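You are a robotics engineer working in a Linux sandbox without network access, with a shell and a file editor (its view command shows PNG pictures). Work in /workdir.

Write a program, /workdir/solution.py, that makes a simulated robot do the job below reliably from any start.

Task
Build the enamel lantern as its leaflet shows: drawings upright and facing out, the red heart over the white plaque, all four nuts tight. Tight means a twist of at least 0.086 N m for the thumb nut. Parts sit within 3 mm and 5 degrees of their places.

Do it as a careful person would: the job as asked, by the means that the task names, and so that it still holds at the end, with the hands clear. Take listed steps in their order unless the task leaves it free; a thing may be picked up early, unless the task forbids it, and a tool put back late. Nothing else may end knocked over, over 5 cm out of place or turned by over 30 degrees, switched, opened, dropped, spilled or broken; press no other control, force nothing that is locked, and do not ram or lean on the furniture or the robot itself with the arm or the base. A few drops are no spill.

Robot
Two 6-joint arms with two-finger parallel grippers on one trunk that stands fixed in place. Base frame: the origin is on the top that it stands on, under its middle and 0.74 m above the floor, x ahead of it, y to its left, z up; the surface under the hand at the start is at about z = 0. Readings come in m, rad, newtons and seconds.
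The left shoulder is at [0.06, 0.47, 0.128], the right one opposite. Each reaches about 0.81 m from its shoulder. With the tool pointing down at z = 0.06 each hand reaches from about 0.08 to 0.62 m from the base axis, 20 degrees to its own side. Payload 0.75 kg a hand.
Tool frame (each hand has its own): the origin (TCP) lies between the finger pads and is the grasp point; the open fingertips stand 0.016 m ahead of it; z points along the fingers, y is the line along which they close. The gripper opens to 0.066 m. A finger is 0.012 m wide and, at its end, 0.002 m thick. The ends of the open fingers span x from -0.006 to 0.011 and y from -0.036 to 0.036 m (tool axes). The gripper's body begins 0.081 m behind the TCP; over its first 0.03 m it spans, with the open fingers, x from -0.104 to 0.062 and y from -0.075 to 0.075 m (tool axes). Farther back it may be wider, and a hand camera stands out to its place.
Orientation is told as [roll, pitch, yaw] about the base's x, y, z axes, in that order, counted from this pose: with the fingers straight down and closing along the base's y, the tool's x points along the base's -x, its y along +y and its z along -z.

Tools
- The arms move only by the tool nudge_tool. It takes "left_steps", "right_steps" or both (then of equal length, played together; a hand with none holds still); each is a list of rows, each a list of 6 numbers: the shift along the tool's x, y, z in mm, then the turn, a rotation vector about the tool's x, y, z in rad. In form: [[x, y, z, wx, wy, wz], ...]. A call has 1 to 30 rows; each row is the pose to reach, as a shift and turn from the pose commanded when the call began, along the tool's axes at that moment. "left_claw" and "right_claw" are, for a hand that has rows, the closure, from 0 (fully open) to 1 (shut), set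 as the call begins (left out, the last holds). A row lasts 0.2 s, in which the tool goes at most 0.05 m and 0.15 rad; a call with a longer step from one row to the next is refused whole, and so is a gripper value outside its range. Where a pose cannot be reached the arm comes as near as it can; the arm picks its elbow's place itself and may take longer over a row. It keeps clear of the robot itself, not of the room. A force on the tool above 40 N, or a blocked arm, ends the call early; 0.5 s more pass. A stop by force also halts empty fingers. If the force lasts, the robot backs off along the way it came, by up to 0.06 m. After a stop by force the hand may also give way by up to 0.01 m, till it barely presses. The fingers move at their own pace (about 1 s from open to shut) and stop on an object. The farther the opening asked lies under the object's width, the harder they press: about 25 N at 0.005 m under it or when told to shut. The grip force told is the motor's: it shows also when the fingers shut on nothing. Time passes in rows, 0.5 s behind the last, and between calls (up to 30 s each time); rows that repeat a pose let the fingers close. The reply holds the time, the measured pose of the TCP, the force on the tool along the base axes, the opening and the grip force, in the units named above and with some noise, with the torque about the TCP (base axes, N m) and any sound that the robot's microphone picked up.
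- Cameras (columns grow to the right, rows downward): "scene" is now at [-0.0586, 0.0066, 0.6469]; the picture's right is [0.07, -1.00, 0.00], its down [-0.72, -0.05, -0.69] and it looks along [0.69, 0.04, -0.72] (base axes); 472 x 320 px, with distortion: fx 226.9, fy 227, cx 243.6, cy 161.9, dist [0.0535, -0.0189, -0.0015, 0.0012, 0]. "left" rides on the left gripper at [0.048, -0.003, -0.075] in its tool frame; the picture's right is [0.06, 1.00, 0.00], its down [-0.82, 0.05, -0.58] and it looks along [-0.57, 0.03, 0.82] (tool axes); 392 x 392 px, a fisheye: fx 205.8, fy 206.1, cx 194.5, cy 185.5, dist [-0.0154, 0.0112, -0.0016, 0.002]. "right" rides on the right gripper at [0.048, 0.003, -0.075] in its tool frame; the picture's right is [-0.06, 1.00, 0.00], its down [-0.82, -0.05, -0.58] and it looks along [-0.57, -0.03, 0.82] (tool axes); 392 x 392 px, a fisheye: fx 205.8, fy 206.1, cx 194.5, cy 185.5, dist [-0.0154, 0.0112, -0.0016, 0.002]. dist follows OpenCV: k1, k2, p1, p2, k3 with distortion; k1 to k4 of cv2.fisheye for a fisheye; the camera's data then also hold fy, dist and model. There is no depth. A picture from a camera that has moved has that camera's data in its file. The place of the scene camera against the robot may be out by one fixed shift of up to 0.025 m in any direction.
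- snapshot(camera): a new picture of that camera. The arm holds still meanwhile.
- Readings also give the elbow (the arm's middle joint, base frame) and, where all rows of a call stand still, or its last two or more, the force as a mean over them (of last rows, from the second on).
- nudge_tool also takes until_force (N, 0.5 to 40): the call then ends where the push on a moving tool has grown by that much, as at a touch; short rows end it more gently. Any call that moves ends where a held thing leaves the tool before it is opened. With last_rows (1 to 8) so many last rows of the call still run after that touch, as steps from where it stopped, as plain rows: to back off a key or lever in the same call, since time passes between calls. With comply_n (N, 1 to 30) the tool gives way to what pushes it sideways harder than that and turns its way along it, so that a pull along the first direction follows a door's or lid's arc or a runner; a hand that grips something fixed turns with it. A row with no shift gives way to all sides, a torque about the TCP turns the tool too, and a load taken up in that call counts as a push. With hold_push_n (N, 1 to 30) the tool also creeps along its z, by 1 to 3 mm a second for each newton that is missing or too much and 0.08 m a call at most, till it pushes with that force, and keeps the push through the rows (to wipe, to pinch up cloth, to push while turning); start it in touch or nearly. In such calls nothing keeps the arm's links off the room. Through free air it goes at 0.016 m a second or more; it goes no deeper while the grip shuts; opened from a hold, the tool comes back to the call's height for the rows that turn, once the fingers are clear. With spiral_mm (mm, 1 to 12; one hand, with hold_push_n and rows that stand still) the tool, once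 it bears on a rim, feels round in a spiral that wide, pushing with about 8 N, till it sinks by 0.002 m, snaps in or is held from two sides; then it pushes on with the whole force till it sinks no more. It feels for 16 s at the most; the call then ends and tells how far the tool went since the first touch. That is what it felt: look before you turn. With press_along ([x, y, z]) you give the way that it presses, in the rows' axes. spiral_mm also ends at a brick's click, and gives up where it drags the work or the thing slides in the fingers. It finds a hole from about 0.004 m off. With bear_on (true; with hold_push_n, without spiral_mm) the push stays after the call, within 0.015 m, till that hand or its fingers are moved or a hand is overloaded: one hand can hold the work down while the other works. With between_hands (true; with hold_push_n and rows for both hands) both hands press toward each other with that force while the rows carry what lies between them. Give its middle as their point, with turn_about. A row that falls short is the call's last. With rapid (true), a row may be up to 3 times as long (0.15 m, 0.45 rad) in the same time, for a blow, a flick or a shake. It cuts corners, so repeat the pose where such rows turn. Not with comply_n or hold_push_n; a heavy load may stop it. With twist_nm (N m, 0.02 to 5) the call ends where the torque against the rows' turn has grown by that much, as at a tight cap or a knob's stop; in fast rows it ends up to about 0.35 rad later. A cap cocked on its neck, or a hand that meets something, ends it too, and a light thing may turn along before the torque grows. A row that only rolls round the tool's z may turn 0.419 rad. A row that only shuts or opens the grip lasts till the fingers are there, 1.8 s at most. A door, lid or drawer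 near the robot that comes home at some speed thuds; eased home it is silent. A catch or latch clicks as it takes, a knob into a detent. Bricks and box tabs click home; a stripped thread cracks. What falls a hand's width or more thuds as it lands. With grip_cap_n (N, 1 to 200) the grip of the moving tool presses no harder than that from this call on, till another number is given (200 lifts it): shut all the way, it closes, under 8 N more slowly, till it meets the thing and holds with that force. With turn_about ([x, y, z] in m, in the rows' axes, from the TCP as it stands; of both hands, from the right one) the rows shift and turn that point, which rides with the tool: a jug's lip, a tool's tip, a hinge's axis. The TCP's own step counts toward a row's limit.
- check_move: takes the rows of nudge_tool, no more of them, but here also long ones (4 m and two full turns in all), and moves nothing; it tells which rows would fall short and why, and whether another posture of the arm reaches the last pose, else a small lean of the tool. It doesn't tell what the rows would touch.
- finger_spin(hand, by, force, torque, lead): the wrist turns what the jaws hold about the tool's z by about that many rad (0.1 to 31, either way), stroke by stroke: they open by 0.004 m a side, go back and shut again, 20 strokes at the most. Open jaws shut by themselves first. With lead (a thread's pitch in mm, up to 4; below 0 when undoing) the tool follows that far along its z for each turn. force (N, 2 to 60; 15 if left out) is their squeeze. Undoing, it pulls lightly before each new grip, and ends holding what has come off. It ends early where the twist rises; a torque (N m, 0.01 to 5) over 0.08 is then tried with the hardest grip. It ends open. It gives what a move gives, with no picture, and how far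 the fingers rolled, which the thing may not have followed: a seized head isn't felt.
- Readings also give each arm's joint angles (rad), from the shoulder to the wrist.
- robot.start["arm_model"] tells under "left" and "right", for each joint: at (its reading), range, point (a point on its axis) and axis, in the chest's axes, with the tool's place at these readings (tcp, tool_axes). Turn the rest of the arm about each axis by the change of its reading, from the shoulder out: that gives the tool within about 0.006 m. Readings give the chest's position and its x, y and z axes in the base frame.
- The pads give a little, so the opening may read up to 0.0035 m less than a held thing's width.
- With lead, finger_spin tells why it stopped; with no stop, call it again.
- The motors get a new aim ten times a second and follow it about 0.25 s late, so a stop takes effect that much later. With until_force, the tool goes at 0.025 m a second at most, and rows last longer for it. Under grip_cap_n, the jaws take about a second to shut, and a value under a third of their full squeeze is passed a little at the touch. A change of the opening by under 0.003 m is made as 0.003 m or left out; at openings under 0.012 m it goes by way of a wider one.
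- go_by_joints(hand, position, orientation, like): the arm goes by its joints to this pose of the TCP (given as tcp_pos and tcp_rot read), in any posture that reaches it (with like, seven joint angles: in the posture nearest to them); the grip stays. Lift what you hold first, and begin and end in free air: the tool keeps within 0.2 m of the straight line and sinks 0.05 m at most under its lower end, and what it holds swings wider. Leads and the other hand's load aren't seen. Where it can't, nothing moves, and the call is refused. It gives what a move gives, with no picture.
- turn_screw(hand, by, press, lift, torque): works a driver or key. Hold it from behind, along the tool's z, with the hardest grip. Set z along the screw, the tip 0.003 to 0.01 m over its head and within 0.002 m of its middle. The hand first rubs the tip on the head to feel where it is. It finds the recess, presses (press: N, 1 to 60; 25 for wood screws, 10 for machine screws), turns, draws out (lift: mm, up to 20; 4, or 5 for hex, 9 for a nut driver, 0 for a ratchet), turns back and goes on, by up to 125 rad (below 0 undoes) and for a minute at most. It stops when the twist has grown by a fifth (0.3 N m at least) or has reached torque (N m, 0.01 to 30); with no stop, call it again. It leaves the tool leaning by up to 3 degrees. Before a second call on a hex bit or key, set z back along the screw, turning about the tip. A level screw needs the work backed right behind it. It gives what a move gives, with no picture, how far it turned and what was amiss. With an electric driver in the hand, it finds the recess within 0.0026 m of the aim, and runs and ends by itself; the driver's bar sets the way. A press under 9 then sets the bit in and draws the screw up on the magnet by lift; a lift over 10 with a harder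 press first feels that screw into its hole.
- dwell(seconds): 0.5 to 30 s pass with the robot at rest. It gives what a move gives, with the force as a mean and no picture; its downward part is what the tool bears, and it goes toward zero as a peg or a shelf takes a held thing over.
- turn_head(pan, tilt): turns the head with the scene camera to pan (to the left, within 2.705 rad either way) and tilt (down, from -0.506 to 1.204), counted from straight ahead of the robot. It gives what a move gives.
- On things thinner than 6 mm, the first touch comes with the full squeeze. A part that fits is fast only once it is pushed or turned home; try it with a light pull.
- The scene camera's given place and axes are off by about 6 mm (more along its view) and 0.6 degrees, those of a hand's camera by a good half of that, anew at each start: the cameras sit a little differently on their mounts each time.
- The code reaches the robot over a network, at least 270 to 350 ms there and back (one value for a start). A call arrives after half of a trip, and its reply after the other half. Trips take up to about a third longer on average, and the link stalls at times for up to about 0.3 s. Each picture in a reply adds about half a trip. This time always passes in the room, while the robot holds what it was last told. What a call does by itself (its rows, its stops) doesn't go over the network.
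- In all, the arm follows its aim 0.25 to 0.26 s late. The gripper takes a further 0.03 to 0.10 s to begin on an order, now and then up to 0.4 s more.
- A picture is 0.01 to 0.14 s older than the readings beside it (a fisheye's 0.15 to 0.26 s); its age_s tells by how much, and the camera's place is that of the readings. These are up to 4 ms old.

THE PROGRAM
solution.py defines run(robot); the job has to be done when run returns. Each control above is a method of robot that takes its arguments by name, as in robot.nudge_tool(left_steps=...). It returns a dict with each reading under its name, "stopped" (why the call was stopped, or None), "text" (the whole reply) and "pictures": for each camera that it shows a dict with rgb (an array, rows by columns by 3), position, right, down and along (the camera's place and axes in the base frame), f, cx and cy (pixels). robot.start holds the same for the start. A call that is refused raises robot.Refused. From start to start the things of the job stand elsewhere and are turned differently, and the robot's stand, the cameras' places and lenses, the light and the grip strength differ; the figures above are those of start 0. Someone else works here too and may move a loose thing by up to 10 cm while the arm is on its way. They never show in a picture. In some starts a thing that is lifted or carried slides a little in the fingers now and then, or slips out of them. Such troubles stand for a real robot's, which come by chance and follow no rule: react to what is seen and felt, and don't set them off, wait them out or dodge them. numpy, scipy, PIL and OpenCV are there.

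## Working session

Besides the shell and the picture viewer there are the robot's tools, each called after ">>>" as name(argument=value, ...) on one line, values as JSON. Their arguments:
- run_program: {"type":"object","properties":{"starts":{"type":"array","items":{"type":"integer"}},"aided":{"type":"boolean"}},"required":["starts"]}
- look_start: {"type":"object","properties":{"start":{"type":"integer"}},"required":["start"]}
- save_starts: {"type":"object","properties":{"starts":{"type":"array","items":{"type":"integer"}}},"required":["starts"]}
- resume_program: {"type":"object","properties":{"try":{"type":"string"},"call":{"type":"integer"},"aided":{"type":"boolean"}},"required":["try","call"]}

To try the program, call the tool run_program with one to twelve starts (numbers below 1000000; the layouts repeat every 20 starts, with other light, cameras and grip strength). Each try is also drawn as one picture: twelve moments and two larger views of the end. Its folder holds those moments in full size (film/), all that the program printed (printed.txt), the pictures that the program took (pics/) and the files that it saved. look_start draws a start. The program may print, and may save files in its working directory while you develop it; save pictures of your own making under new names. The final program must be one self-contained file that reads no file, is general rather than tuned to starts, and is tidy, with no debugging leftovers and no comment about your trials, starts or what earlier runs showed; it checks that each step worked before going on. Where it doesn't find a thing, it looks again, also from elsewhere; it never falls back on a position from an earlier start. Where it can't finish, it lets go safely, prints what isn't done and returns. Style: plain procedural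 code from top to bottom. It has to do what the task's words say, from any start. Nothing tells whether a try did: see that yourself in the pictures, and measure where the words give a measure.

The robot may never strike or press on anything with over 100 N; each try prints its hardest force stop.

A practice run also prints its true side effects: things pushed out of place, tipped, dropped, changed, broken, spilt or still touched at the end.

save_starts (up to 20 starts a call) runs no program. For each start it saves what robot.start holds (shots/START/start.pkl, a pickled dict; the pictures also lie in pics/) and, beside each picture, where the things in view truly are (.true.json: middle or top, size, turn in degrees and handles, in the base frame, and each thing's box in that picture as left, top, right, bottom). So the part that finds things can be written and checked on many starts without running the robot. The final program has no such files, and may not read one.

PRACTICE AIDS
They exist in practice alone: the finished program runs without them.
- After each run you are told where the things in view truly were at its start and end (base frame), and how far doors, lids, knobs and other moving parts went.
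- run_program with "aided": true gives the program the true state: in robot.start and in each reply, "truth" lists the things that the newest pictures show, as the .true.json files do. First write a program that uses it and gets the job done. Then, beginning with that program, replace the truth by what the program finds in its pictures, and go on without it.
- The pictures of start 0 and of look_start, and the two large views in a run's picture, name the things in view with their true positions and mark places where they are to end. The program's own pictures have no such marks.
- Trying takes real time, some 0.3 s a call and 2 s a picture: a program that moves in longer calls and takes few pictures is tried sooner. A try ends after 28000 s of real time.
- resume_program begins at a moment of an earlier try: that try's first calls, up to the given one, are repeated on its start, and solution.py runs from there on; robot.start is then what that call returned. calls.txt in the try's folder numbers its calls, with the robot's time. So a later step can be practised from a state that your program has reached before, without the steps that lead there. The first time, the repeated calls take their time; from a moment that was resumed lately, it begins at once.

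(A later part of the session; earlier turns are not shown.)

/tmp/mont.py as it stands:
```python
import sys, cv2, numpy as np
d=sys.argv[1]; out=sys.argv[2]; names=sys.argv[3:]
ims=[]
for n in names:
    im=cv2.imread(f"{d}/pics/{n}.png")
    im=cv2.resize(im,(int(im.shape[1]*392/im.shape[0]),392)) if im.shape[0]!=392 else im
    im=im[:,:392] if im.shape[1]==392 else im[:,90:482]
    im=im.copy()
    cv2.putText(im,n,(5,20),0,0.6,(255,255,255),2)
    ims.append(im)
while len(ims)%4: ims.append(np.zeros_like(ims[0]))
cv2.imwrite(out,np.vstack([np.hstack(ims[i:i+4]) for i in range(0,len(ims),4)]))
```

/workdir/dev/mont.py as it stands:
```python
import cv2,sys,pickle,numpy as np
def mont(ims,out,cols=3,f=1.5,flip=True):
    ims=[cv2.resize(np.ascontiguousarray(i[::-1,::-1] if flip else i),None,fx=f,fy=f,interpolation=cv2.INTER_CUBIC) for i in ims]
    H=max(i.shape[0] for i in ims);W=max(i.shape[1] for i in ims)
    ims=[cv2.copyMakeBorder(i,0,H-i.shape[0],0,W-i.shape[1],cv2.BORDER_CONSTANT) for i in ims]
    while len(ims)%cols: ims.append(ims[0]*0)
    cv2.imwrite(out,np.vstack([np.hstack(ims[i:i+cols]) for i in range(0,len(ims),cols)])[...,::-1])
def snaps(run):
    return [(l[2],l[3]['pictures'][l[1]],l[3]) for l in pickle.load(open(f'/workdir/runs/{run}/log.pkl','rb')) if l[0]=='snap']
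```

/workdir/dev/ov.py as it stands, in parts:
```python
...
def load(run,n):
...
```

>>> run_program(starts=[124,200,201,203,204,206,207,208,209,211,214,218], aided=false)

```text
start 124: the program ran to its end; ended at 2288 s after 913 calls; force stops 0; side effects: none; picture: runs/041_start124/film.png
truly, at the start (base frame, m): lantern base middle [0.23, -0.04, 0.057], turned -90.0 degrees; candle cup middle [0.25, 0.065, 0.011], turned 107.0 degrees; tea light middle [0.233, 0.135, 0.015], turned -42.0 degrees; grooved post middle [0.34, 0.075, 0.058], turned -90.0 degrees; grooved post middle [0.34, 0.135, 0.058], turned -90.0 degrees; grooved post middle [0.34, 0.195, 0.058], turned -90.0 degrees; grooved post middle [0.34, 0.255, 0.058], turned -90.0 degrees; red heart panel middle [0.349, -0.28, 0.045], turned -90.0 degrees; yellow star panel middle [0.283, -0.18, 0.045], turned -90.0 degrees; green leaf panel middle [0.283, -0.28, 0.045], turned -90.0 degrees; blue flower panel middle [0.349, -0.18, 0.045], turned -90.0 degrees; top frame middle [0.18, -0.225, 0.019], turned -90.0 degrees; copper dome middle [0.249, 0.323, 0.021], turned 41.0 degrees; thumb nut middle [0.165, 0.075, 0.014], turned 90.0 degrees; thumb nut middle [0.254, 0.22, 0.014], turned 138.0 degrees; thumb nut middle [0.165, 0.195, 0.014], turned 90.0 degrees
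truly, at the end (base frame, m): lantern base middle [0.232, -0.036, 0.057], turned -90.0 degrees; grooved post middle [0.191, 0.005, 0.056], turned -90.0 degrees; grooved post middle [0.273, 0.006, 0.056], turned -90.0 degrees; grooved post middle [0.191, -0.077, 0.056], turned -89.0 degrees; grooved post middle [0.273, -0.076, 0.056], turned -90.0 degrees; red heart panel middle [0.192, -0.035, 0.059], turned -90.0 degrees; yellow star panel middle [0.232, -0.076, 0.059], turned 0.0 degrees; top frame middle [0.232, -0.036, 0.098], turned -89.0 degrees; copper dome middle [0.232, -0.036, 0.114], turned 12.0 degrees; thumb nut middle [0.273, -0.077, 0.11], turned -147.0 degrees; thumb nut middle [0.273, 0.005, 0.11], turned -101.0 degrees; thumb nut middle [0.191, -0.077, 0.11], turned -176.0 degrees; thumb nut middle [0.191, 0.005, 0.11], turned 13.0 degrees; red towel middle [0.536, -0.43, 0.026], its own corners [[0.592, -0.519, 0.001], [0.482, -0.44, 0.001], [0.601, -0.396, 0.001], [0.505, -0.496, 0.018]], 16% lying open; panel holder middle [0.312, -0.23, 0.015], turned -90.0 degrees; post holder middle [0.337, 0.169, 0.021], turned -89.0 degrees
The lantern is built.

start 200: the program ran to its end; ended at 2808 s after 1166 calls; force stops 0; side effects: none; picture: runs/041_start200/film.png
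truly, at the start (base frame, m): lantern base middle [0.33, 0.01, 0.057], turned -90.0 degrees; candle cup middle [0.35, 0.135, 0.011], turned 90.0 degrees; tea light middle [0.355, 0.215, 0.015], turned 90.0 degrees; grooved post middle [0.44, 0.125, 0.058], turned -90.0 degrees; grooved post middle [0.44, 0.185, 0.058], turned -90.0 degrees; grooved post middle [0.44, 0.245, 0.058], turned -90.0 degrees; grooved post middle [0.44, 0.305, 0.058], turned -90.0 degrees; red heart panel middle [0.449, -0.23, 0.045], turned -90.0 degrees; yellow star panel middle [0.383, -0.13, 0.045], turned -90.0 degrees; green leaf panel middle [0.383, -0.23, 0.045], turned -90.0 degrees; blue flower panel middle [0.449, -0.13, 0.045], turned -90.0 degrees; top frame middle [0.28, -0.175, 0.019], turned -90.0 degrees; copper dome middle [0.35, 0.3, 0.024], turned 90.0 degrees; thumb nut middle [0.265, 0.125, 0.014], turned 90.0 degrees; thumb nut middle [0.265, 0.185, 0.014], turned 90.0 degrees; thumb nut middle [0.265, 0.245, 0.014], turned 90.0 degrees
truly, at the end (base frame, m): lantern base middle [0.295, -0.005, 0.057], turned -98.0 degrees; grooved post middle [0.26, 0.041, 0.056], turned 172.0 degrees; grooved post middle [0.341, 0.03, 0.056], turned 170.0 degrees; grooved post middle [0.248, -0.04, 0.056], turned 172.0 degrees; grooved post middle [0.329, -0.052, 0.056], turned 171.0 degrees; red heart panel middle [0.254, 0.001, 0.059], turned -98.0 degrees; yellow star panel middle [0.288, -0.046, 0.059], turned -8.0 degrees; top frame middle [0.295, -0.004, 0.098], turned -98.0 degrees; copper dome middle [0.295, -0.005, 0.114], turned 51.0 degrees; thumb nut middle [0.329, -0.052, 0.11], turned 165.0 degrees; thumb nut middle [0.248, -0.04, 0.11], turned -136.0 degrees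; thumb nut middle [0.341, 0.029, 0.11], turned -135.0 degrees; thumb nut middle [0.26, 0.041, 0.11], turned 24.0 degrees; post holder middle [0.444, 0.214, 0.021], turned -90.0 degrees; red towel middle [0.636, -0.38, 0.026], its own corners [[0.692, -0.469, 0.001], [0.582, -0.39, 0.001], [0.701, -0.346, 0.001], [0.605, -0.446, 0.018]], 16% lying open; panel holder middle [0.405, -0.182, 0.015], turned -89.0 degrees
the cup would not enter its seat
the cup would not enter its seat
the cup would not enter its seat
the nut is not where it was
The lantern is built.

start 201: the program ran to its end; ended at 2364 s after 1013 calls; force stops 0; side effects: none; picture: runs/041_start201/film.png
truly, at the start (base frame, m): lantern base middle [0.33, -0.04, 0.057], turned -90.0 degrees; candle cup middle [0.367, 0.073, 0.011], turned -74.0 degrees; tea light middle [0.355, 0.165, 0.015], turned 90.0 degrees; grooved post middle [0.44, 0.075, 0.058], turned -90.0 degrees; grooved post middle [0.44, 0.135, 0.058], turned -90.0 degrees; grooved post middle [0.44, 0.195, 0.058], turned -90.0 degrees; grooved post middle [0.44, 0.255, 0.058], turned -90.0 degrees; red heart panel middle [0.449, -0.28, 0.045], turned -90.0 degrees; yellow star panel middle [0.383, -0.18, 0.045], turned -90.0 degrees; green leaf panel middle [0.383, -0.28, 0.045], turned -90.0 degrees; blue flower panel middle [0.449, -0.18, 0.045], turned -90.0 degrees; top frame middle [0.28, -0.225, 0.019], turned -90.0 degrees; copper dome middle [0.248, 0.353, 0.018], turned -99.0 degrees; thumb nut middle [0.265, 0.075, 0.014], turned 90.0 degrees; thumb nut middle [0.265, 0.135, 0.014], turned 90.0 degrees; thumb nut middle [0.265, 0.195, 0.014], turned 90.0 degrees
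truly, at the end (base frame, m): lantern base middle [0.294, -0.031, 0.057], turned -104.0 degrees; grooved post middle [0.264, 0.019, 0.056], turned 166.0 degrees; grooved post middle [0.344, -0.001, 0.056], turned 166.0 degrees; grooved post middle [0.244, -0.061, 0.056], turned 166.0 degrees; grooved post middle [0.324, -0.08, 0.056], turned 165.0 degrees; red heart panel middle [0.254, -0.022, 0.059], turned -104.0 degrees; yellow star panel middle [0.284, -0.071, 0.059], turned -14.0 degrees; green leaf panel middle [0.334, -0.041, 0.059], turned 76.0 degrees; top frame middle [0.294, -0.031, 0.098], turned -104.0 degrees; copper dome middle [0.294, -0.031, 0.114], turned -127.0 degrees; thumb nut middle [0.324, -0.08, 0.11], turned -169.0 degrees; thumb nut middle [0.244, -0.061, 0.11], turned 178.0 degrees; thumb nut middle [0.344, -0.001, 0.11], turned -150.0 degrees; thumb nut middle [0.264, 0.019, 0.11], turned -19.0 degrees; panel holder middle [0.41, -0.232, 0.015], turned -91.0 degrees; red towel middle [0.636, -0.43, 0.026], its own corners [[0.692, -0.519, 0.001], [0.582, -0.44, 0.001], [0.701, -0.396, 0.001], [0.604, -0.496, 0.018]], 16% lying open
The lantern is built.

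start 203: the program ran to its end; ended at 2215 s after 886 calls; force stops 0; side effects: none; picture: runs/041_start203/film.png
truly, at the start (base frame, m): lantern base middle [0.288, -0.007, 0.057], turned -88.0 degrees; candle cup middle [0.309, 0.101, 0.011], turned -97.0 degrees; tea light middle [0.31, 0.17, 0.015], turned 42.0 degrees; grooved post middle [0.394, 0.112, 0.058], turned -88.0 degrees; grooved post middle [0.391, 0.172, 0.058], turned -88.0 degrees; grooved post middle [0.389, 0.232, 0.058], turned -88.0 degrees; grooved post middle [0.386, 0.292, 0.058], turned -88.0 degrees; red heart panel middle [0.417, -0.242, 0.045], turned -88.0 degrees; yellow star panel middle [0.347, -0.145, 0.045], turned -88.0 degrees; green leaf panel middle [0.351, -0.245, 0.045], turned -88.0 degrees; blue flower panel middle [0.413, -0.142, 0.045], turned -88.0 degrees; top frame middle [0.246, -0.194, 0.019], turned -88.0 degrees; copper dome middle [0.412, 0.412, 0.018], turned 114.0 degrees; thumb nut middle [0.219, 0.105, 0.014], turned 92.0 degrees; thumb nut middle [0.216, 0.165, 0.014], turned 92.0 degrees; thumb nut middle [0.222, 0.234, 0.014], turned 51.0 degrees
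truly, at the end (base frame, m): lantern base middle [0.28, -0.003, 0.057], turned -91.0 degrees; grooved post middle [0.24, 0.039, 0.056], turned -90.0 degrees; grooved post middle [0.238, -0.042, 0.056], turned 179.0 degrees; grooved post middle [0.32, -0.044, 0.056], turned 179.0 degrees; red heart panel middle [0.239, -0.002, 0.059], turned -91.0 degrees; yellow star panel middle [0.279, -0.044, 0.059], turned -1.0 degrees; top frame middle [0.28, -0.002, 0.098], turned -91.0 degrees; copper dome middle [0.28, -0.003, 0.114], turned 69.0 degrees; thumb nut middle [0.32, -0.044, 0.11], turned -34.0 degrees; thumb nut middle [0.238, -0.043, 0.11], turned -133.0 degrees; thumb nut middle [0.321, 0.038, 0.11], turned 166.0 degrees; thumb nut middle [0.239, 0.039, 0.11], turned -130.0 degrees; red towel middle [0.586, -0.38, 0.026], its own corners [[0.642, -0.469, 0.001], [0.532, -0.39, 0.001], [0.651, -0.346, 0.001], [0.555, -0.446, 0.018]], 16% lying open; post holder middle [0.39, 0.205, 0.021], turned -88.0 degrees; panel holder middle [0.379, -0.195, 0.015], turned -88.0 degrees
the nut is no longer in the left hand
The lantern is built.

start 204: the program ran to its end; ended at 2103 s after 852 calls; force stops 0; side effects: none; picture: runs/041_start204/film.png
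truly, at the start (base frame, m): lantern base middle [0.23, -0.04, 0.057], turned -90.0 degrees; candle cup middle [0.25, 0.065, 0.011], turned 107.0 degrees; tea light middle [0.233, 0.135, 0.015], turned -42.0 degrees; grooved post middle [0.34, 0.075, 0.058], turned -90.0 degrees; grooved post middle [0.34, 0.135, 0.058], turned -90.0 degrees; grooved post middle [0.34, 0.195, 0.058], turned -90.0 degrees; grooved post middle [0.34, 0.255, 0.058], turned -90.0 degrees; red heart panel middle [0.349, -0.28, 0.045], turned -90.0 degrees; yellow star panel middle [0.283, -0.18, 0.045], turned -90.0 degrees; green leaf panel middle [0.283, -0.28, 0.045], turned -90.0 degrees; blue flower panel middle [0.349, -0.18, 0.045], turned -90.0 degrees; top frame middle [0.18, -0.225, 0.019], turned -90.0 degrees; copper dome middle [0.249, 0.323, 0.021], turned 41.0 degrees; thumb nut middle [0.165, 0.075, 0.014], turned 90.0 degrees; thumb nut middle [0.254, 0.22, 0.014], turned 138.0 degrees; thumb nut middle [0.165, 0.195, 0.014], turned 90.0 degrees
truly, at the end (base frame, m): lantern base middle [0.229, -0.032, 0.057], turned -99.0 degrees; grooved post middle [0.195, 0.015, 0.056], turned -99.0 degrees; grooved post middle [0.275, 0.002, 0.056], turned -100.0 degrees; grooved post middle [0.182, -0.066, 0.056], turned -100.0 degrees; grooved post middle [0.263, -0.079, 0.056], turned -99.0 degrees; red heart panel middle [0.189, -0.026, 0.059], turned -99.0 degrees; yellow star panel middle [0.222, -0.072, 0.059], turned -9.0 degrees; green leaf panel middle [0.269, -0.039, 0.059], turned 81.0 degrees; top frame middle [0.229, -0.031, 0.098], turned -99.0 degrees; copper dome middle [0.229, -0.032, 0.114], turned 17.0 degrees; thumb nut middle [0.263, -0.079, 0.11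], turned -157.0 degrees; thumb nut middle [0.276, 0.002, 0.11], turned -109.0 degrees; thumb nut middle [0.182, -0.066, 0.11], turned -26.0 degrees; thumb nut middle [0.195, 0.015, 0.11], turned 11.0 degrees; red towel middle [0.536, -0.43, 0.026], its own corners [[0.592, -0.519, 0.001], [0.482, -0.44, 0.001], [0.601, -0.396, 0.001], [0.504, -0.496, 0.018]], 16% lying open; panel holder middle [0.311, -0.23, 0.015], turned -91.0 degrees
The lantern is built.

start 206: the program ran to its end; ended at 2356 s after 958 calls; force stops 0; side effects: none; picture: runs/041_start206/film.png
truly, at the start (base frame, m): lantern base middle [0.339, -0.051, 0.057], turned -91.0 degrees; candle cup middle [0.362, 0.073, 0.011], turned 89.0 degrees; tea light middle [0.351, 0.17, 0.015], turned 7.0 degrees; grooved post middle [0.452, 0.061, 0.058], turned -91.0 degrees; grooved post middle [0.454, 0.121, 0.058], turned -91.0 degrees; grooved post middle [0.455, 0.181, 0.058], turned -91.0 degrees; grooved post middle [0.457, 0.241, 0.058], turned -91.0 degrees; red heart panel middle [0.451, -0.294, 0.045], turned -91.0 degrees; yellow star panel middle [0.388, -0.193, 0.045], turned -91.0 degrees; green leaf panel middle [0.385, -0.293, 0.045], turned -91.0 degrees; blue flower panel middle [0.454, -0.194, 0.045], turned -91.0 degrees; top frame middle [0.284, -0.235, 0.019], turned -91.0 degrees; copper dome middle [0.362, 0.339, 0.018], turned 151.0 degrees; thumb nut middle [0.277, 0.065, 0.014], turned 89.0 degrees; thumb nut middle [0.279, 0.125, 0.014], turned 89.0 degrees; thumb nut middle [0.28, 0.185, 0.014], turned 89.0 degrees
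truly, at the end (base frame, m): lantern base middle [0.306, -0.047, 0.057], turned -102.0 degrees; grooved post middle [0.275, 0.002, 0.056], turned 168.0 degrees; grooved post middle [0.355, -0.015, 0.056], turned 168.0 degrees; grooved post middle [0.258, -0.079, 0.056], turned 168.0 degrees; grooved post middle [0.338, -0.095, 0.056], turned 168.0 degrees; red heart panel middle [0.266, -0.038, 0.059], turned -101.0 degrees; yellow star panel middle [0.298, -0.087, 0.059], turned -12.0 degrees; top frame middle [0.306, -0.048, 0.098], turned -102.0 degrees; copper dome middle [0.306, -0.048, 0.114], turned 110.0 degrees; thumb nut middle [0.338, -0.096, 0.11], turned -138.0 degrees; thumb nut middle [0.258, -0.079, 0.11], turned 173.0 degrees; thumb nut middle [0.355, -0.015, 0.11], turned 168.0 degrees; thumb nut middle [0.275, 0.002, 0.11], turned -139.0 degrees; panel holder middle [0.41, -0.243, 0.015], turned -91.0 degrees; red towel middle [0.636, -0.43, 0.026], its own corners [[0.692, -0.519, 0.001], [0.582, -0.44, 0.001], [0.701, -0.396, 0.001], [0.605, -0.496, 0.018]], 16% lying open; post holder middle [0.455, 0.15, 0.021], turned -91.0 degrees
The lantern is built.

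start 207: the program ran to its end; ended at 2382 s after 984 calls; force stops 0; side effects: none; picture: runs/041_start207/film.png
truly, at the start (base frame, m): lantern base middle [0.341, -0.042, 0.057], turned -90.0 degrees; candle cup middle [0.361, 0.083, 0.011], turned 90.0 degrees; tea light middle [0.383, 0.183, 0.015], turned 81.0 degrees; grooved post middle [0.451, 0.074, 0.058], turned -90.0 degrees; grooved post middle [0.45, 0.134, 0.058], turned -90.0 degrees; grooved post middle [0.45, 0.194, 0.058], turned -90.0 degrees; grooved post middle [0.45, 0.254, 0.058], turned -90.0 degrees; red heart panel middle [0.461, -0.281, 0.045], turned -90.0 degrees; yellow star panel middle [0.394, -0.182, 0.045], turned -90.0 degrees; green leaf panel middle [0.395, -0.282, 0.045], turned -90.0 degrees; blue flower panel middle [0.46, -0.181, 0.045], turned -90.0 degrees; top frame middle [0.292, -0.227, 0.019], turned -90.0 degrees; copper dome middle [0.245, 0.353, 0.018], turned 81.0 degrees; thumb nut middle [0.276, 0.073, 0.014], turned 90.0 degrees; thumb nut middle [0.327, 0.143, 0.014], turned 145.0 degrees; thumb nut middle [0.275, 0.193, 0.014], turned 90.0 degrees
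truly, at the end (base frame, m): lantern base middle [0.302, -0.026, 0.057], turned -94.0 degrees; grooved post middle [0.264, 0.018, 0.056], turned -93.0 degrees; grooved post middle [0.258, -0.064, 0.056], turned 177.0 degrees; grooved post middle [0.34, -0.07, 0.056], turned 175.0 degrees; red heart panel middle [0.261, -0.024, 0.059], turned -93.0 degrees; yellow star panel middle [0.3, -0.067, 0.059], turned -4.0 degrees; blue flower panel middle [0.305, 0.015, 0.059], turned 176.0 degrees; top frame middle [0.302, -0.026, 0.098], turned -93.0 degrees; copper dome middle [0.302, -0.026, 0.114], turned 47.0 degrees; thumb nut middle [0.34, -0.07, 0.11], turned -166.0 degrees; thumb nut middle [0.258, -0.065, 0.11], turned -143.0 degrees; thumb nut middle [0.345, 0.012, 0.11], turned -142.0 degrees; thumb nut middle [0.264, 0.017, 0.11], turned 176.0 degrees; panel holder middle [0.419, -0.233, 0.015], turned -90.0 degrees; red towel middle [0.636, -0.43, 0.026], its own corners [[0.692, -0.519, 0.001], [0.582, -0.44, 0.001], [0.701, -0.396, 0.001], [0.605, -0.496, 0.018]], 16% lying open; post holder middle [0.448, 0.166, 0.021], turned -90.0 degrees
The lantern is built.

start 208: the program ran to its end; ended at 2205 s after 928 calls; force stops 0; side effects: none; picture: runs/041_start208/film.png
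truly, at the start (base frame, m): lantern base middle [0.237, -0.045, 0.057], turned -89.0 degrees; candle cup middle [0.255, 0.08, 0.011], turned 91.0 degrees; tea light middle [0.238, 0.189, 0.015], turned 11.0 degrees; grooved post middle [0.345, 0.071, 0.058], turned -89.0 degrees; grooved post middle [0.345, 0.131, 0.058], turned -89.0 degrees; grooved post middle [0.344, 0.191, 0.058], turned -89.0 degrees; grooved post middle [0.343, 0.251, 0.058], turned -89.0 degrees; red heart panel middle [0.358, -0.284, 0.045], turned -89.0 degrees; yellow star panel middle [0.291, -0.184, 0.045], turned -89.0 degrees; green leaf panel middle [0.292, -0.284, 0.045], turned -89.0 degrees; blue flower panel middle [0.357, -0.184, 0.045], turned -89.0 degrees; top frame middle [0.189, -0.231, 0.019], turned -89.0 degrees; copper dome middle [0.162, 0.351, 0.018], turned -39.0 degrees; thumb nut middle [0.17, 0.069, 0.014], turned 91.0 degrees; thumb nut middle [0.17, 0.129, 0.014], turned 91.0 degrees; thumb nut middle [0.286, 0.171, 0.014], turned 158.0 degrees
truly, at the end (base frame, m): lantern base middle [0.241, -0.04, 0.057], turned -90.0 degrees; grooved post middle [0.2, 0.001, 0.056], turned -91.0 degrees; grooved post middle [0.2, -0.082, 0.056], turned 180.0 degrees; grooved post middle [0.282, -0.082, 0.056], turned 180.0 degrees; red heart panel middle [0.201, -0.041, 0.059], turned -90.0 degrees; yellow star panel middle [0.242, -0.082, 0.059], turned 0.0 degrees; blue flower panel middle [0.242, 0.001, 0.059], turned 179.0 degrees; top frame middle [0.241, -0.041, 0.098], turned -91.0 degrees; copper dome middle [0.242, -0.042, 0.114], turned -70.0 degrees; thumb nut middle [0.282, -0.082, 0.11], turned -154.0 degrees; thumb nut middle [0.2, -0.081, 0.11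], turned 159.0 degrees; thumb nut middle [0.282, 0.0, 0.11], turned -122.0 degrees; thumb nut middle [0.2, 0.001, 0.11], turned -150.0 degrees; red towel middle [0.536, -0.43, 0.026], its own corners [[0.592, -0.519, 0.001], [0.482, -0.44, 0.001], [0.601, -0.396, 0.001], [0.505, -0.496, 0.018]], 16% lying open; panel holder middle [0.316, -0.234, 0.015], turned -90.0 degrees; post holder middle [0.344, 0.167, 0.021], turned -89.0 degrees
The lantern is built.

start 209: the program ran to its end; ended at 354 s after 125 calls; force stops 0; side effects: none; picture: runs/041_start209/film.png
truly, at the start (base frame, m): lantern base middle [0.18, 0.01, 0.057], turned -90.0 degrees; candle cup middle [0.218, 0.141, 0.011], turned -151.0 degrees; tea light middle [0.205, 0.215, 0.015], turned 90.0 degrees; grooved post middle [0.29, 0.125, 0.058], turned -90.0 degrees; grooved post middle [0.29, 0.185, 0.058], turned -90.0 degrees; grooved post middle [0.29, 0.245, 0.058], turned -90.0 degrees; grooved post middle [0.29, 0.305, 0.058], turned -90.0 degrees; red heart panel middle [0.299, -0.23, 0.045], turned -90.0 degrees; yellow star panel middle [0.233, -0.13, 0.045], turned -90.0 degrees; green leaf panel middle [0.233, -0.23, 0.045], turned -90.0 degrees; blue flower panel middle [0.299, -0.13, 0.045], turned -90.0 degrees; top frame middle [0.13, -0.175, 0.019], turned -90.0 degrees; copper dome middle [0.304, 0.395, 0.018], turned 147.0 degrees; thumb nut middle [0.115, 0.125, 0.014], turned 90.0 degrees; thumb nut middle [0.115, 0.185, 0.014], turned 90.0 degrees; thumb nut middle [0.115, 0.245, 0.014], turned 90.0 degrees
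truly, at the end (base frame, m): lantern base middle [0.18, 0.01, 0.057], turned -90.0 degrees; candle cup middle [0.218, 0.141, 0.011], turned -151.0 degrees; tea light middle [0.205, 0.215, 0.015], turned 90.0 degrees; grooved post middle [0.29, 0.125, 0.058], turned -90.0 degrees; grooved post middle [0.29, 0.185, 0.058], turned -90.0 degrees; grooved post middle [0.29, 0.245, 0.058], turned -90.0 degrees; grooved post middle [0.29, 0.305, 0.058], turned -90.0 degrees; red heart panel middle [0.299, -0.23, 0.045], turned -90.0 degrees; yellow star panel middle [0.233, -0.13, 0.045], turned -90.0 degrees; green leaf panel middle [0.233, -0.23, 0.045], turned -90.0 degrees; blue flower panel middle [0.299, -0.13, 0.045], turned -90.0 degrees; top frame middle [0.13, -0.175, 0.019], turned -90.0 degrees; copper dome middle [0.304, 0.395, 0.018], turned 147.0 degrees; thumb nut middle [0.115, 0.125, 0.014], turned 90.0 degrees; thumb nut middle [0.115, 0.185, 0.014], turned 90.0 degrees; thumb nut middle [0.115, 0.245, 0.014], turned 90.0 degrees
the grip on the cup is not right
the grip on the cup is not right
the grip on the cup is not right
the grip on the cup is not right
the grip on the cup is not right
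the grip on the cup is not right
the grip on the cup is not right
giving up
Not done: cup, light, post, post, post, post, yellow, red, blue, green, frame, nut, nut, nut, nut, dome

start 211: the program ran to its end; ended at 2385 s after 991 calls; force stops 0; side effects: none; picture: runs/041_start211/film.png
truly, at the start (base frame, m): lantern base middle [0.33, -0.04, 0.057], turned -90.0 degrees; candle cup middle [0.357, 0.091, 0.011], turned 107.0 degrees; tea light middle [0.35, 0.201, 0.015], turned -39.0 degrees; grooved post middle [0.44, 0.075, 0.058], turned -90.0 degrees; grooved post middle [0.44, 0.135, 0.058], turned -90.0 degrees; grooved post middle [0.44, 0.195, 0.058], turned -90.0 degrees; grooved post middle [0.44, 0.255, 0.058], turned -90.0 degrees; red heart panel middle [0.449, -0.28, 0.045], turned -90.0 degrees; yellow star panel middle [0.383, -0.18, 0.045], turned -90.0 degrees; green leaf panel middle [0.383, -0.28, 0.045], turned -90.0 degrees; blue flower panel middle [0.449, -0.18, 0.045], turned -90.0 degrees; top frame middle [0.28, -0.225, 0.019], turned -90.0 degrees; copper dome middle [0.413, 0.35, 0.018], turned 104.0 degrees; thumb nut middle [0.265, 0.075, 0.014], turned 90.0 degrees; thumb nut middle [0.265, 0.135, 0.014], turned 90.0 degrees; thumb nut middle [0.265, 0.195, 0.014], turned 90.0 degrees
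truly, at the end (base frame, m): lantern base middle [0.288, -0.025, 0.057], turned -92.0 degrees; grooved post middle [0.249, 0.018, 0.056], turned 178.0 degrees; grooved post middle [0.246, -0.065, 0.056], turned 178.0 degrees; grooved post middle [0.328, -0.068, 0.056], turned 177.0 degrees; red heart panel middle [0.248, -0.023, 0.059], turned -92.0 degrees; yellow star panel middle [0.287, -0.066, 0.059], turned -2.0 degrees; blue flower panel middle [0.29, 0.016, 0.059], turned 178.0 degrees; top frame middle [0.288, -0.024, 0.098], turned -92.0 degrees; copper dome middle [0.289, -0.025, 0.114], turned 57.0 degrees; thumb nut middle [0.328, -0.068, 0.11], turned -159.0 degrees; thumb nut middle [0.246, -0.065, 0.11], turned -164.0 degrees; thumb nut middle [0.331, 0.014, 0.11], turned -134.0 degrees; thumb nut middle [0.249, 0.017, 0.11], turned -75.0 degrees; panel holder middle [0.407, -0.231, 0.015], turned -91.0 degrees; red towel middle [0.636, -0.43, 0.026], its own corners [[0.692, -0.519, 0.001], [0.582, -0.44, 0.001], [0.701, -0.396, 0.001], [0.605, -0.496, 0.018]], 16% lying open; post holder middle [0.44, 0.163, 0.021], turned -89.0 degrees
the nut is not where it was
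The lantern is built.

start 214: the program ran to its end; ended at 2190 s after 896 calls; force stops 0; side effects: none; picture: runs/041_start214/film.png
truly, at the start (base frame, m): lantern base middle [0.289, -0.006, 0.057], turned -90.0 degrees; candle cup middle [0.291, 0.096, 0.011], turned 43.0 degrees; tea light middle [0.28, 0.212, 0.015], turned -87.0 degrees; grooved post middle [0.398, 0.109, 0.058], turned -90.0 degrees; grooved post middle [0.398, 0.169, 0.058], turned -90.0 degrees; grooved post middle [0.397, 0.229, 0.058], turned -90.0 degrees; grooved post middle [0.397, 0.289, 0.058], turned -90.0 degrees; red heart panel middle [0.409, -0.246, 0.045], turned -90.0 degrees; yellow star panel middle [0.342, -0.146, 0.045], turned -90.0 degrees; green leaf panel middle [0.343, -0.246, 0.045], turned -90.0 degrees; blue flower panel middle [0.408, -0.146, 0.045], turned -90.0 degrees; top frame middle [0.24, -0.192, 0.019], turned -90.0 degrees; copper dome middle [0.178, 0.294, 0.024], turned 48.0 degrees; thumb nut middle [0.223, 0.108, 0.014], turned 90.0 degrees; thumb nut middle [0.223, 0.168, 0.014], turned 90.0 degrees; thumb nut middle [0.332, 0.172, 0.014], turned 41.0 degrees
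truly, at the end (base frame, m): lantern base middle [0.284, 0.0, 0.057], turned -93.0 degrees; grooved post middle [0.246, 0.043, 0.056], turned -93.0 degrees; grooved post middle [0.241, -0.04, 0.056], turned 177.0 degrees; grooved post middle [0.323, -0.044, 0.056], turned 177.0 degrees; red heart panel middle [0.244, 0.001, 0.059], turned -93.0 degrees; yellow star panel middle [0.283, -0.042, 0.059], turned -3.0 degrees; blue flower panel middle [0.286, 0.04, 0.059], turned 177.0 degrees; top frame middle [0.284, 0.0, 0.098], turned -93.0 degrees; copper dome middle [0.285, -0.001, 0.114], turned 31.0 degrees; thumb nut middle [0.323, -0.044, 0.11], turned 42.0 degrees; thumb nut middle [0.241, -0.039, 0.11], turned -131.0 degrees; thumb nut middle [0.327, 0.038, 0.11], turned 169.0 degrees; thumb nut middle [0.245, 0.043, 0.11], turned -4.0 degrees; red towel middle [0.586, -0.38, 0.026], its own corners [[0.642, -0.469, 0.001], [0.532, -0.39, 0.001], [0.651, -0.346, 0.001], [0.555, -0.446, 0.018]], 16% lying open; post holder middle [0.397, 0.199, 0.021], turned -89.0 degrees; panel holder middle [0.372, -0.196, 0.015], turned -90.0 degrees
The lantern is built.

start 218: the program ran to its end; ended at 2171 s after 913 calls; force stops 0; side effects: none; picture: runs/041_start218/film.png
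truly, at the start (base frame, m): lantern base middle [0.23, 0.01, 0.057], turned -90.0 degrees; candle cup middle [0.229, 0.108, 0.011], turned 80.0 degrees; tea light middle [0.262, 0.241, 0.015], turned -129.0 degrees; grooved post middle [0.34, 0.125, 0.058], turned -90.0 degrees; grooved post middle [0.34, 0.185, 0.058], turned -90.0 degrees; grooved post middle [0.34, 0.245, 0.058], turned -90.0 degrees; grooved post middle [0.34, 0.305, 0.058], turned -90.0 degrees; red heart panel middle [0.349, -0.23, 0.045], turned -90.0 degrees; yellow star panel middle [0.283, -0.13, 0.045], turned -90.0 degrees; green leaf panel middle [0.283, -0.23, 0.045], turned -90.0 degrees; blue flower panel middle [0.349, -0.13, 0.045], turned -90.0 degrees; top frame middle [0.18, -0.175, 0.019], turned -90.0 degrees; copper dome middle [0.132, 0.337, 0.023], turned -98.0 degrees; thumb nut middle [0.165, 0.125, 0.014], turned 90.0 degrees; thumb nut middle [0.165, 0.185, 0.014], turned 90.0 degrees; thumb nut middle [0.262, 0.174, 0.014], turned -112.0 degrees
truly, at the end (base frame, m): lantern base middle [0.231, 0.016, 0.057], turned -92.0 degrees; grooved post middle [0.192, 0.058, 0.056], turned -91.0 degrees; grooved post middle [0.274, 0.055, 0.056], turned -92.0 degrees; grooved post middle [0.189, -0.024, 0.056], turned 178.0 degrees; grooved post middle [0.271, -0.027, 0.056], turned 178.0 degrees; red heart panel middle [0.19, 0.017, 0.059], turned -93.0 degrees; yellow star panel middle [0.229, -0.026, 0.059], turned -2.0 degrees; top frame middle [0.231, 0.015, 0.098], turned -92.0 degrees; copper dome middle [0.232, 0.015, 0.114], turned -101.0 degrees; thumb nut middle [0.271, -0.027, 0.11], turned -177.0 degrees; thumb nut middle [0.274, 0.055, 0.11], turned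 -129.0 degrees; thumb nut middle [0.189, -0.024, 0.11], turned 14.0 degrees; thumb nut middle [0.192, 0.058, 0.11], turned 14.0 degrees; red towel middle [0.536, -0.38, 0.026], its own corners [[0.592, -0.469, 0.001], [0.482, -0.39, 0.001], [0.601, -0.346, 0.001], [0.505, -0.446, 0.018]], 16% lying open; post holder middle [0.34, 0.213, 0.021], turned -90.0 degrees; panel holder middle [0.304, -0.182, 0.015], turned -91.0 degrees
The lantern is built.
```

```bash
cd /workdir && cmp solution.py dev/solution_041.py && echo same && ls runs/041_start209/pics | grep png | tr '\n' ' '; echo; sed -n '36,70p' runs/041_start209/calls.txt | tr '\n' ';'; echo; ls runs/041_start200/pics | grep png | sed -n '1,90p' | tr '\n' ' '
```

```text
same
000_left.png 000_right.png 000_scene.png 003_left.png 006_left.png 009_right.png 012_right.png 013_scene.png 017_left.png 020_left.png 024_left.png 031_right.png 034_right.png 038_right.png 045_left.png 047_left.png 061_scene.png 065_left.png 067_left.png 078_scene.png 082_left.png 084_left.png 095_scene.png 099_left.png 101_left.png 111_scene.png 114_left.png 117_left.png 128_scene.png 131_left.png 134_left.png 143_scene.png 146_left.png 148_left.png 
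36 85.5 s snapshot;37 88.6 s nudge_tool;38 92.3 s nudge_tool;39 97.8 s nudge_tool;40 99.9 s nudge_tool;41 103.0 s nudge_tool;42 108.1 s nudge_tool;43 109.9 s nudge_tool;44 111.8 s nudge_tool;45 112.2 s snapshot;46 122.8 s nudge_tool;47 124.5 s nudge_tool;48 124.9 s snapshot;49 127.6 s nudge_tool;50 127.9 s snapshot;51 131.1 s nudge_tool;52 136.3 s nudge_tool;53 138.4 s nudge_tool;54 141.5 s nudge_tool;55 146.7 s nudge_tool;56 148.6 s nudge_tool;57 150.5 s nudge_tool;58 150.9 s snapshot;59 161.4 s nudge_tool;60 163.1 s nudge_tool;61 163.4 s snapshot;62 166.2 s nudge_tool;63 166.5 s snapshot;64 169.6 s nudge_tool;65 173.3 s nudge_tool;66 178.6 s nudge_tool;67 180.7 s nudge_tool;68 183.7 s nudge_tool;69 188.9 s nudge_tool;70 190.9 s nudge_tool;
000_left.png 000_right.png 000_scene.png 003_left.png 006_left.png 010_right.png 013_right.png 014_scene.png 018_left.png 021_left.png 025_left.png 032_right.png 035_right.png 039_right.png 046_right.png 048_right.png 064_right.png 070_left.png 073_left.png 082_left.png 085_left.png 089_left.png 091_left.png 093_left.png 096_left.png 098_left.png 1004_right.png 1005_left.png 1007_right.png 1008_left.png 1010_right.png 1011_left.png 1013_right.png 1014_left.png 1016_right.png 1017_left.png 101_left.png 1028_left.png 1030_left.png 1032_left.png 1034_left.png 103_left.png 1041_left.png 1047_left.png 1053_left.png 1055_left.png 1061_left.png 1063_left.png 1065_left.png 1071_left.png 1073_left.png 1075_left.png 1077_left.png 107_left.png 1083_left.png 1088_left.png 1090_left.png 1093_left.png 1095_left.png 1097_left.png 109_left.png 1104_left.png 1106_left.png 1111_left.png 1116_right.png 1117_left.png 1119_right.png 1120_left.png 1122_right.png 1123_left.png 1125_right.png 1126_left.png 1128_right.png 1129_left.png 112_left.png 1139_left.png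 1141_left.png 1147_left.png 114_left.png 1154_left.png 1160_left.png 1162_left.png 1168_left.png 1174_left.png 1180_left.png 1185_left.png 1187_left.png 1189_left.png 118_left.png 1191_left.png 
```

View /workdir/runs/041_start209/film.png

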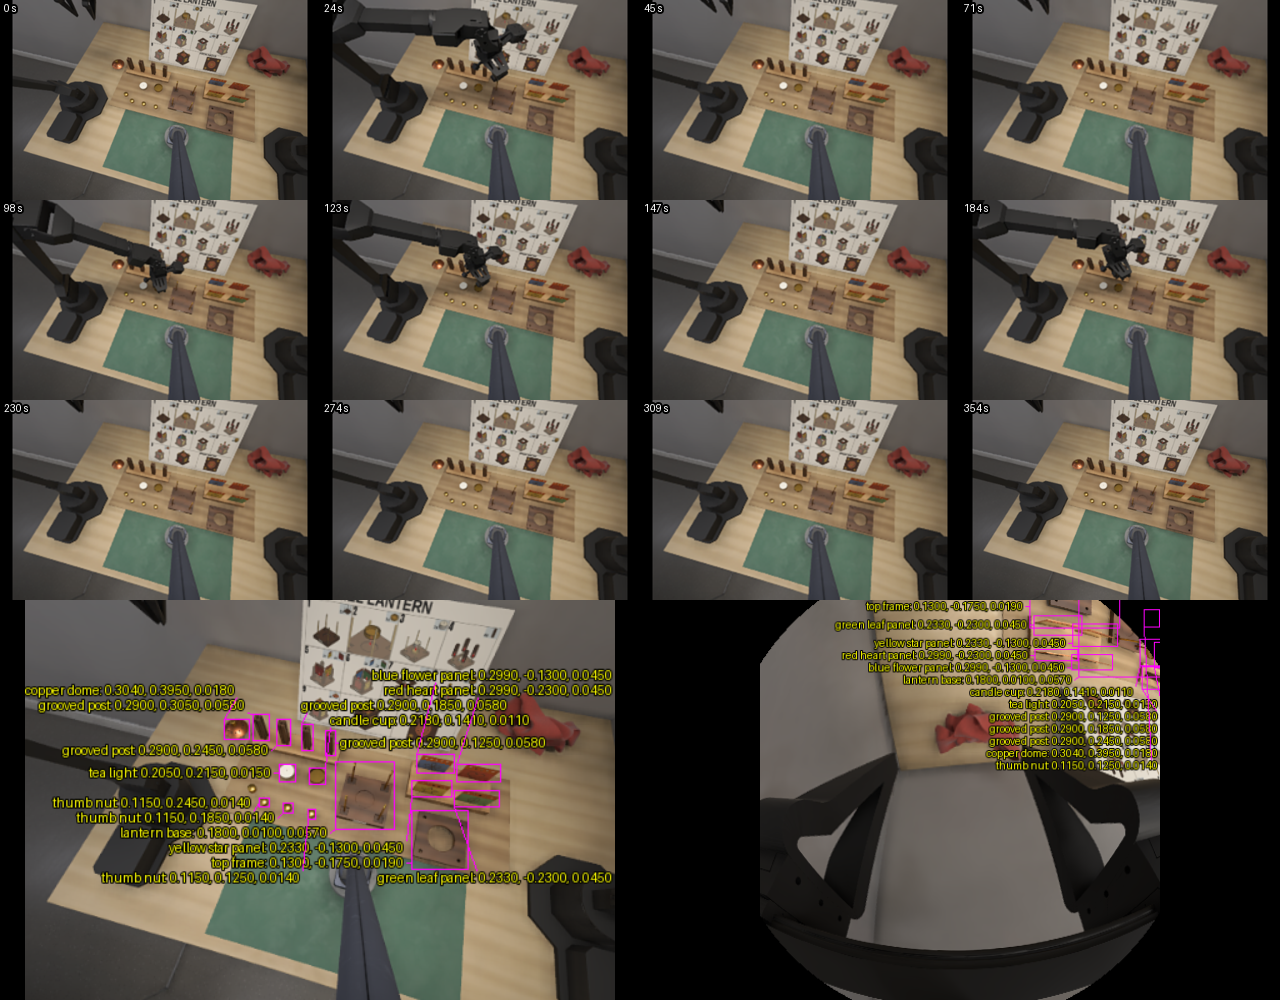

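```bash
cd /workdir && python /tmp/mont.py runs/041_start209 /tmp/m9.png 003_left 006_left 013_scene 017_left 020_left 024_left 045_left 047_left 065_left 067_left 146_left 148_left; for p in 017_left 020_left 024_left 045_left 047_left 065_left 067_left 082_left 084_left 099_left 101_left 114_left 117_left 131_left 134_left 146_left 148_left; do python -c "
import json;d=json.load(open('runs/041_start209/pics/$p.json'));print('$p',d['position'],d['along'])"; done; cat runs/041_start209/pics/013_scene.json
```

```text
017_left [0.1314, 0.1044, 0.2581] [0.4856, -0.5269, -0.6976]
020_left [0.1453, 0.1465, 0.2422] [0.5634, 0.0801, -0.8223]
024_left [0.173, 0.1465, 0.2049] [0.0154, -0.8065, -0.591]
045_left [0.1923, 0.1882, 0.1581] [0.2949, -0.4323, -0.8521]
047_left [0.1977, 0.1894, 0.1334] [0.2995, -0.427, -0.8532]
065_left [0.1863, 0.1806, 0.1557] [0.4122, -0.3308, -0.8489]
067_left [0.1871, 0.1785, 0.1347] [0.4093, -0.3296, -0.8508]
082_left [0.1846, 0.1787, 0.1578] [0.4065, -0.3299, -0.852]
084_left [0.1885, 0.1785, 0.1334] [0.4117, -0.3271, -0.8506]
099_left [0.1844, 0.1813, 0.1581] [0.4091, -0.3281, -0.8514]
101_left [0.186, 0.1801, 0.1316] [0.4095, -0.3245, -0.8526]
114_left [0.1866, 0.1801, 0.1544] [0.4129, -0.3257, -0.8505]
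117_left [0.188, 0.1789, 0.1333] [0.4159, -0.3301, -0.8474]
131_left [0.186, 0.1811, 0.1568] [0.4128, -0.329, -0.8494]
134_left [0.1865, 0.1805, 0.1313] [0.4106, -0.3261, -0.8515]
146_left [0.1868, 0.1808, 0.1577] [0.416, -0.3258, -0.8489]
148_left [0.186, 0.1799, 0.1335] [0.4117, -0.3231, -0.8522]
{"position": [-0.0933, 0.0171, 0.6145], "right": [0.2488, -0.9686, 0.0], "down": [-0.8966, -0.2303, -0.3782], "along": [0.3663, 0.0941, -0.9257], "f": 213.8, "cx": 243.6, "cy": 161.9, "fy": 213.9, "dist": [0.0535, -0.0189, -0.0015, 0.0012, 0], "model": "radial", "age_s": 0.046}
```

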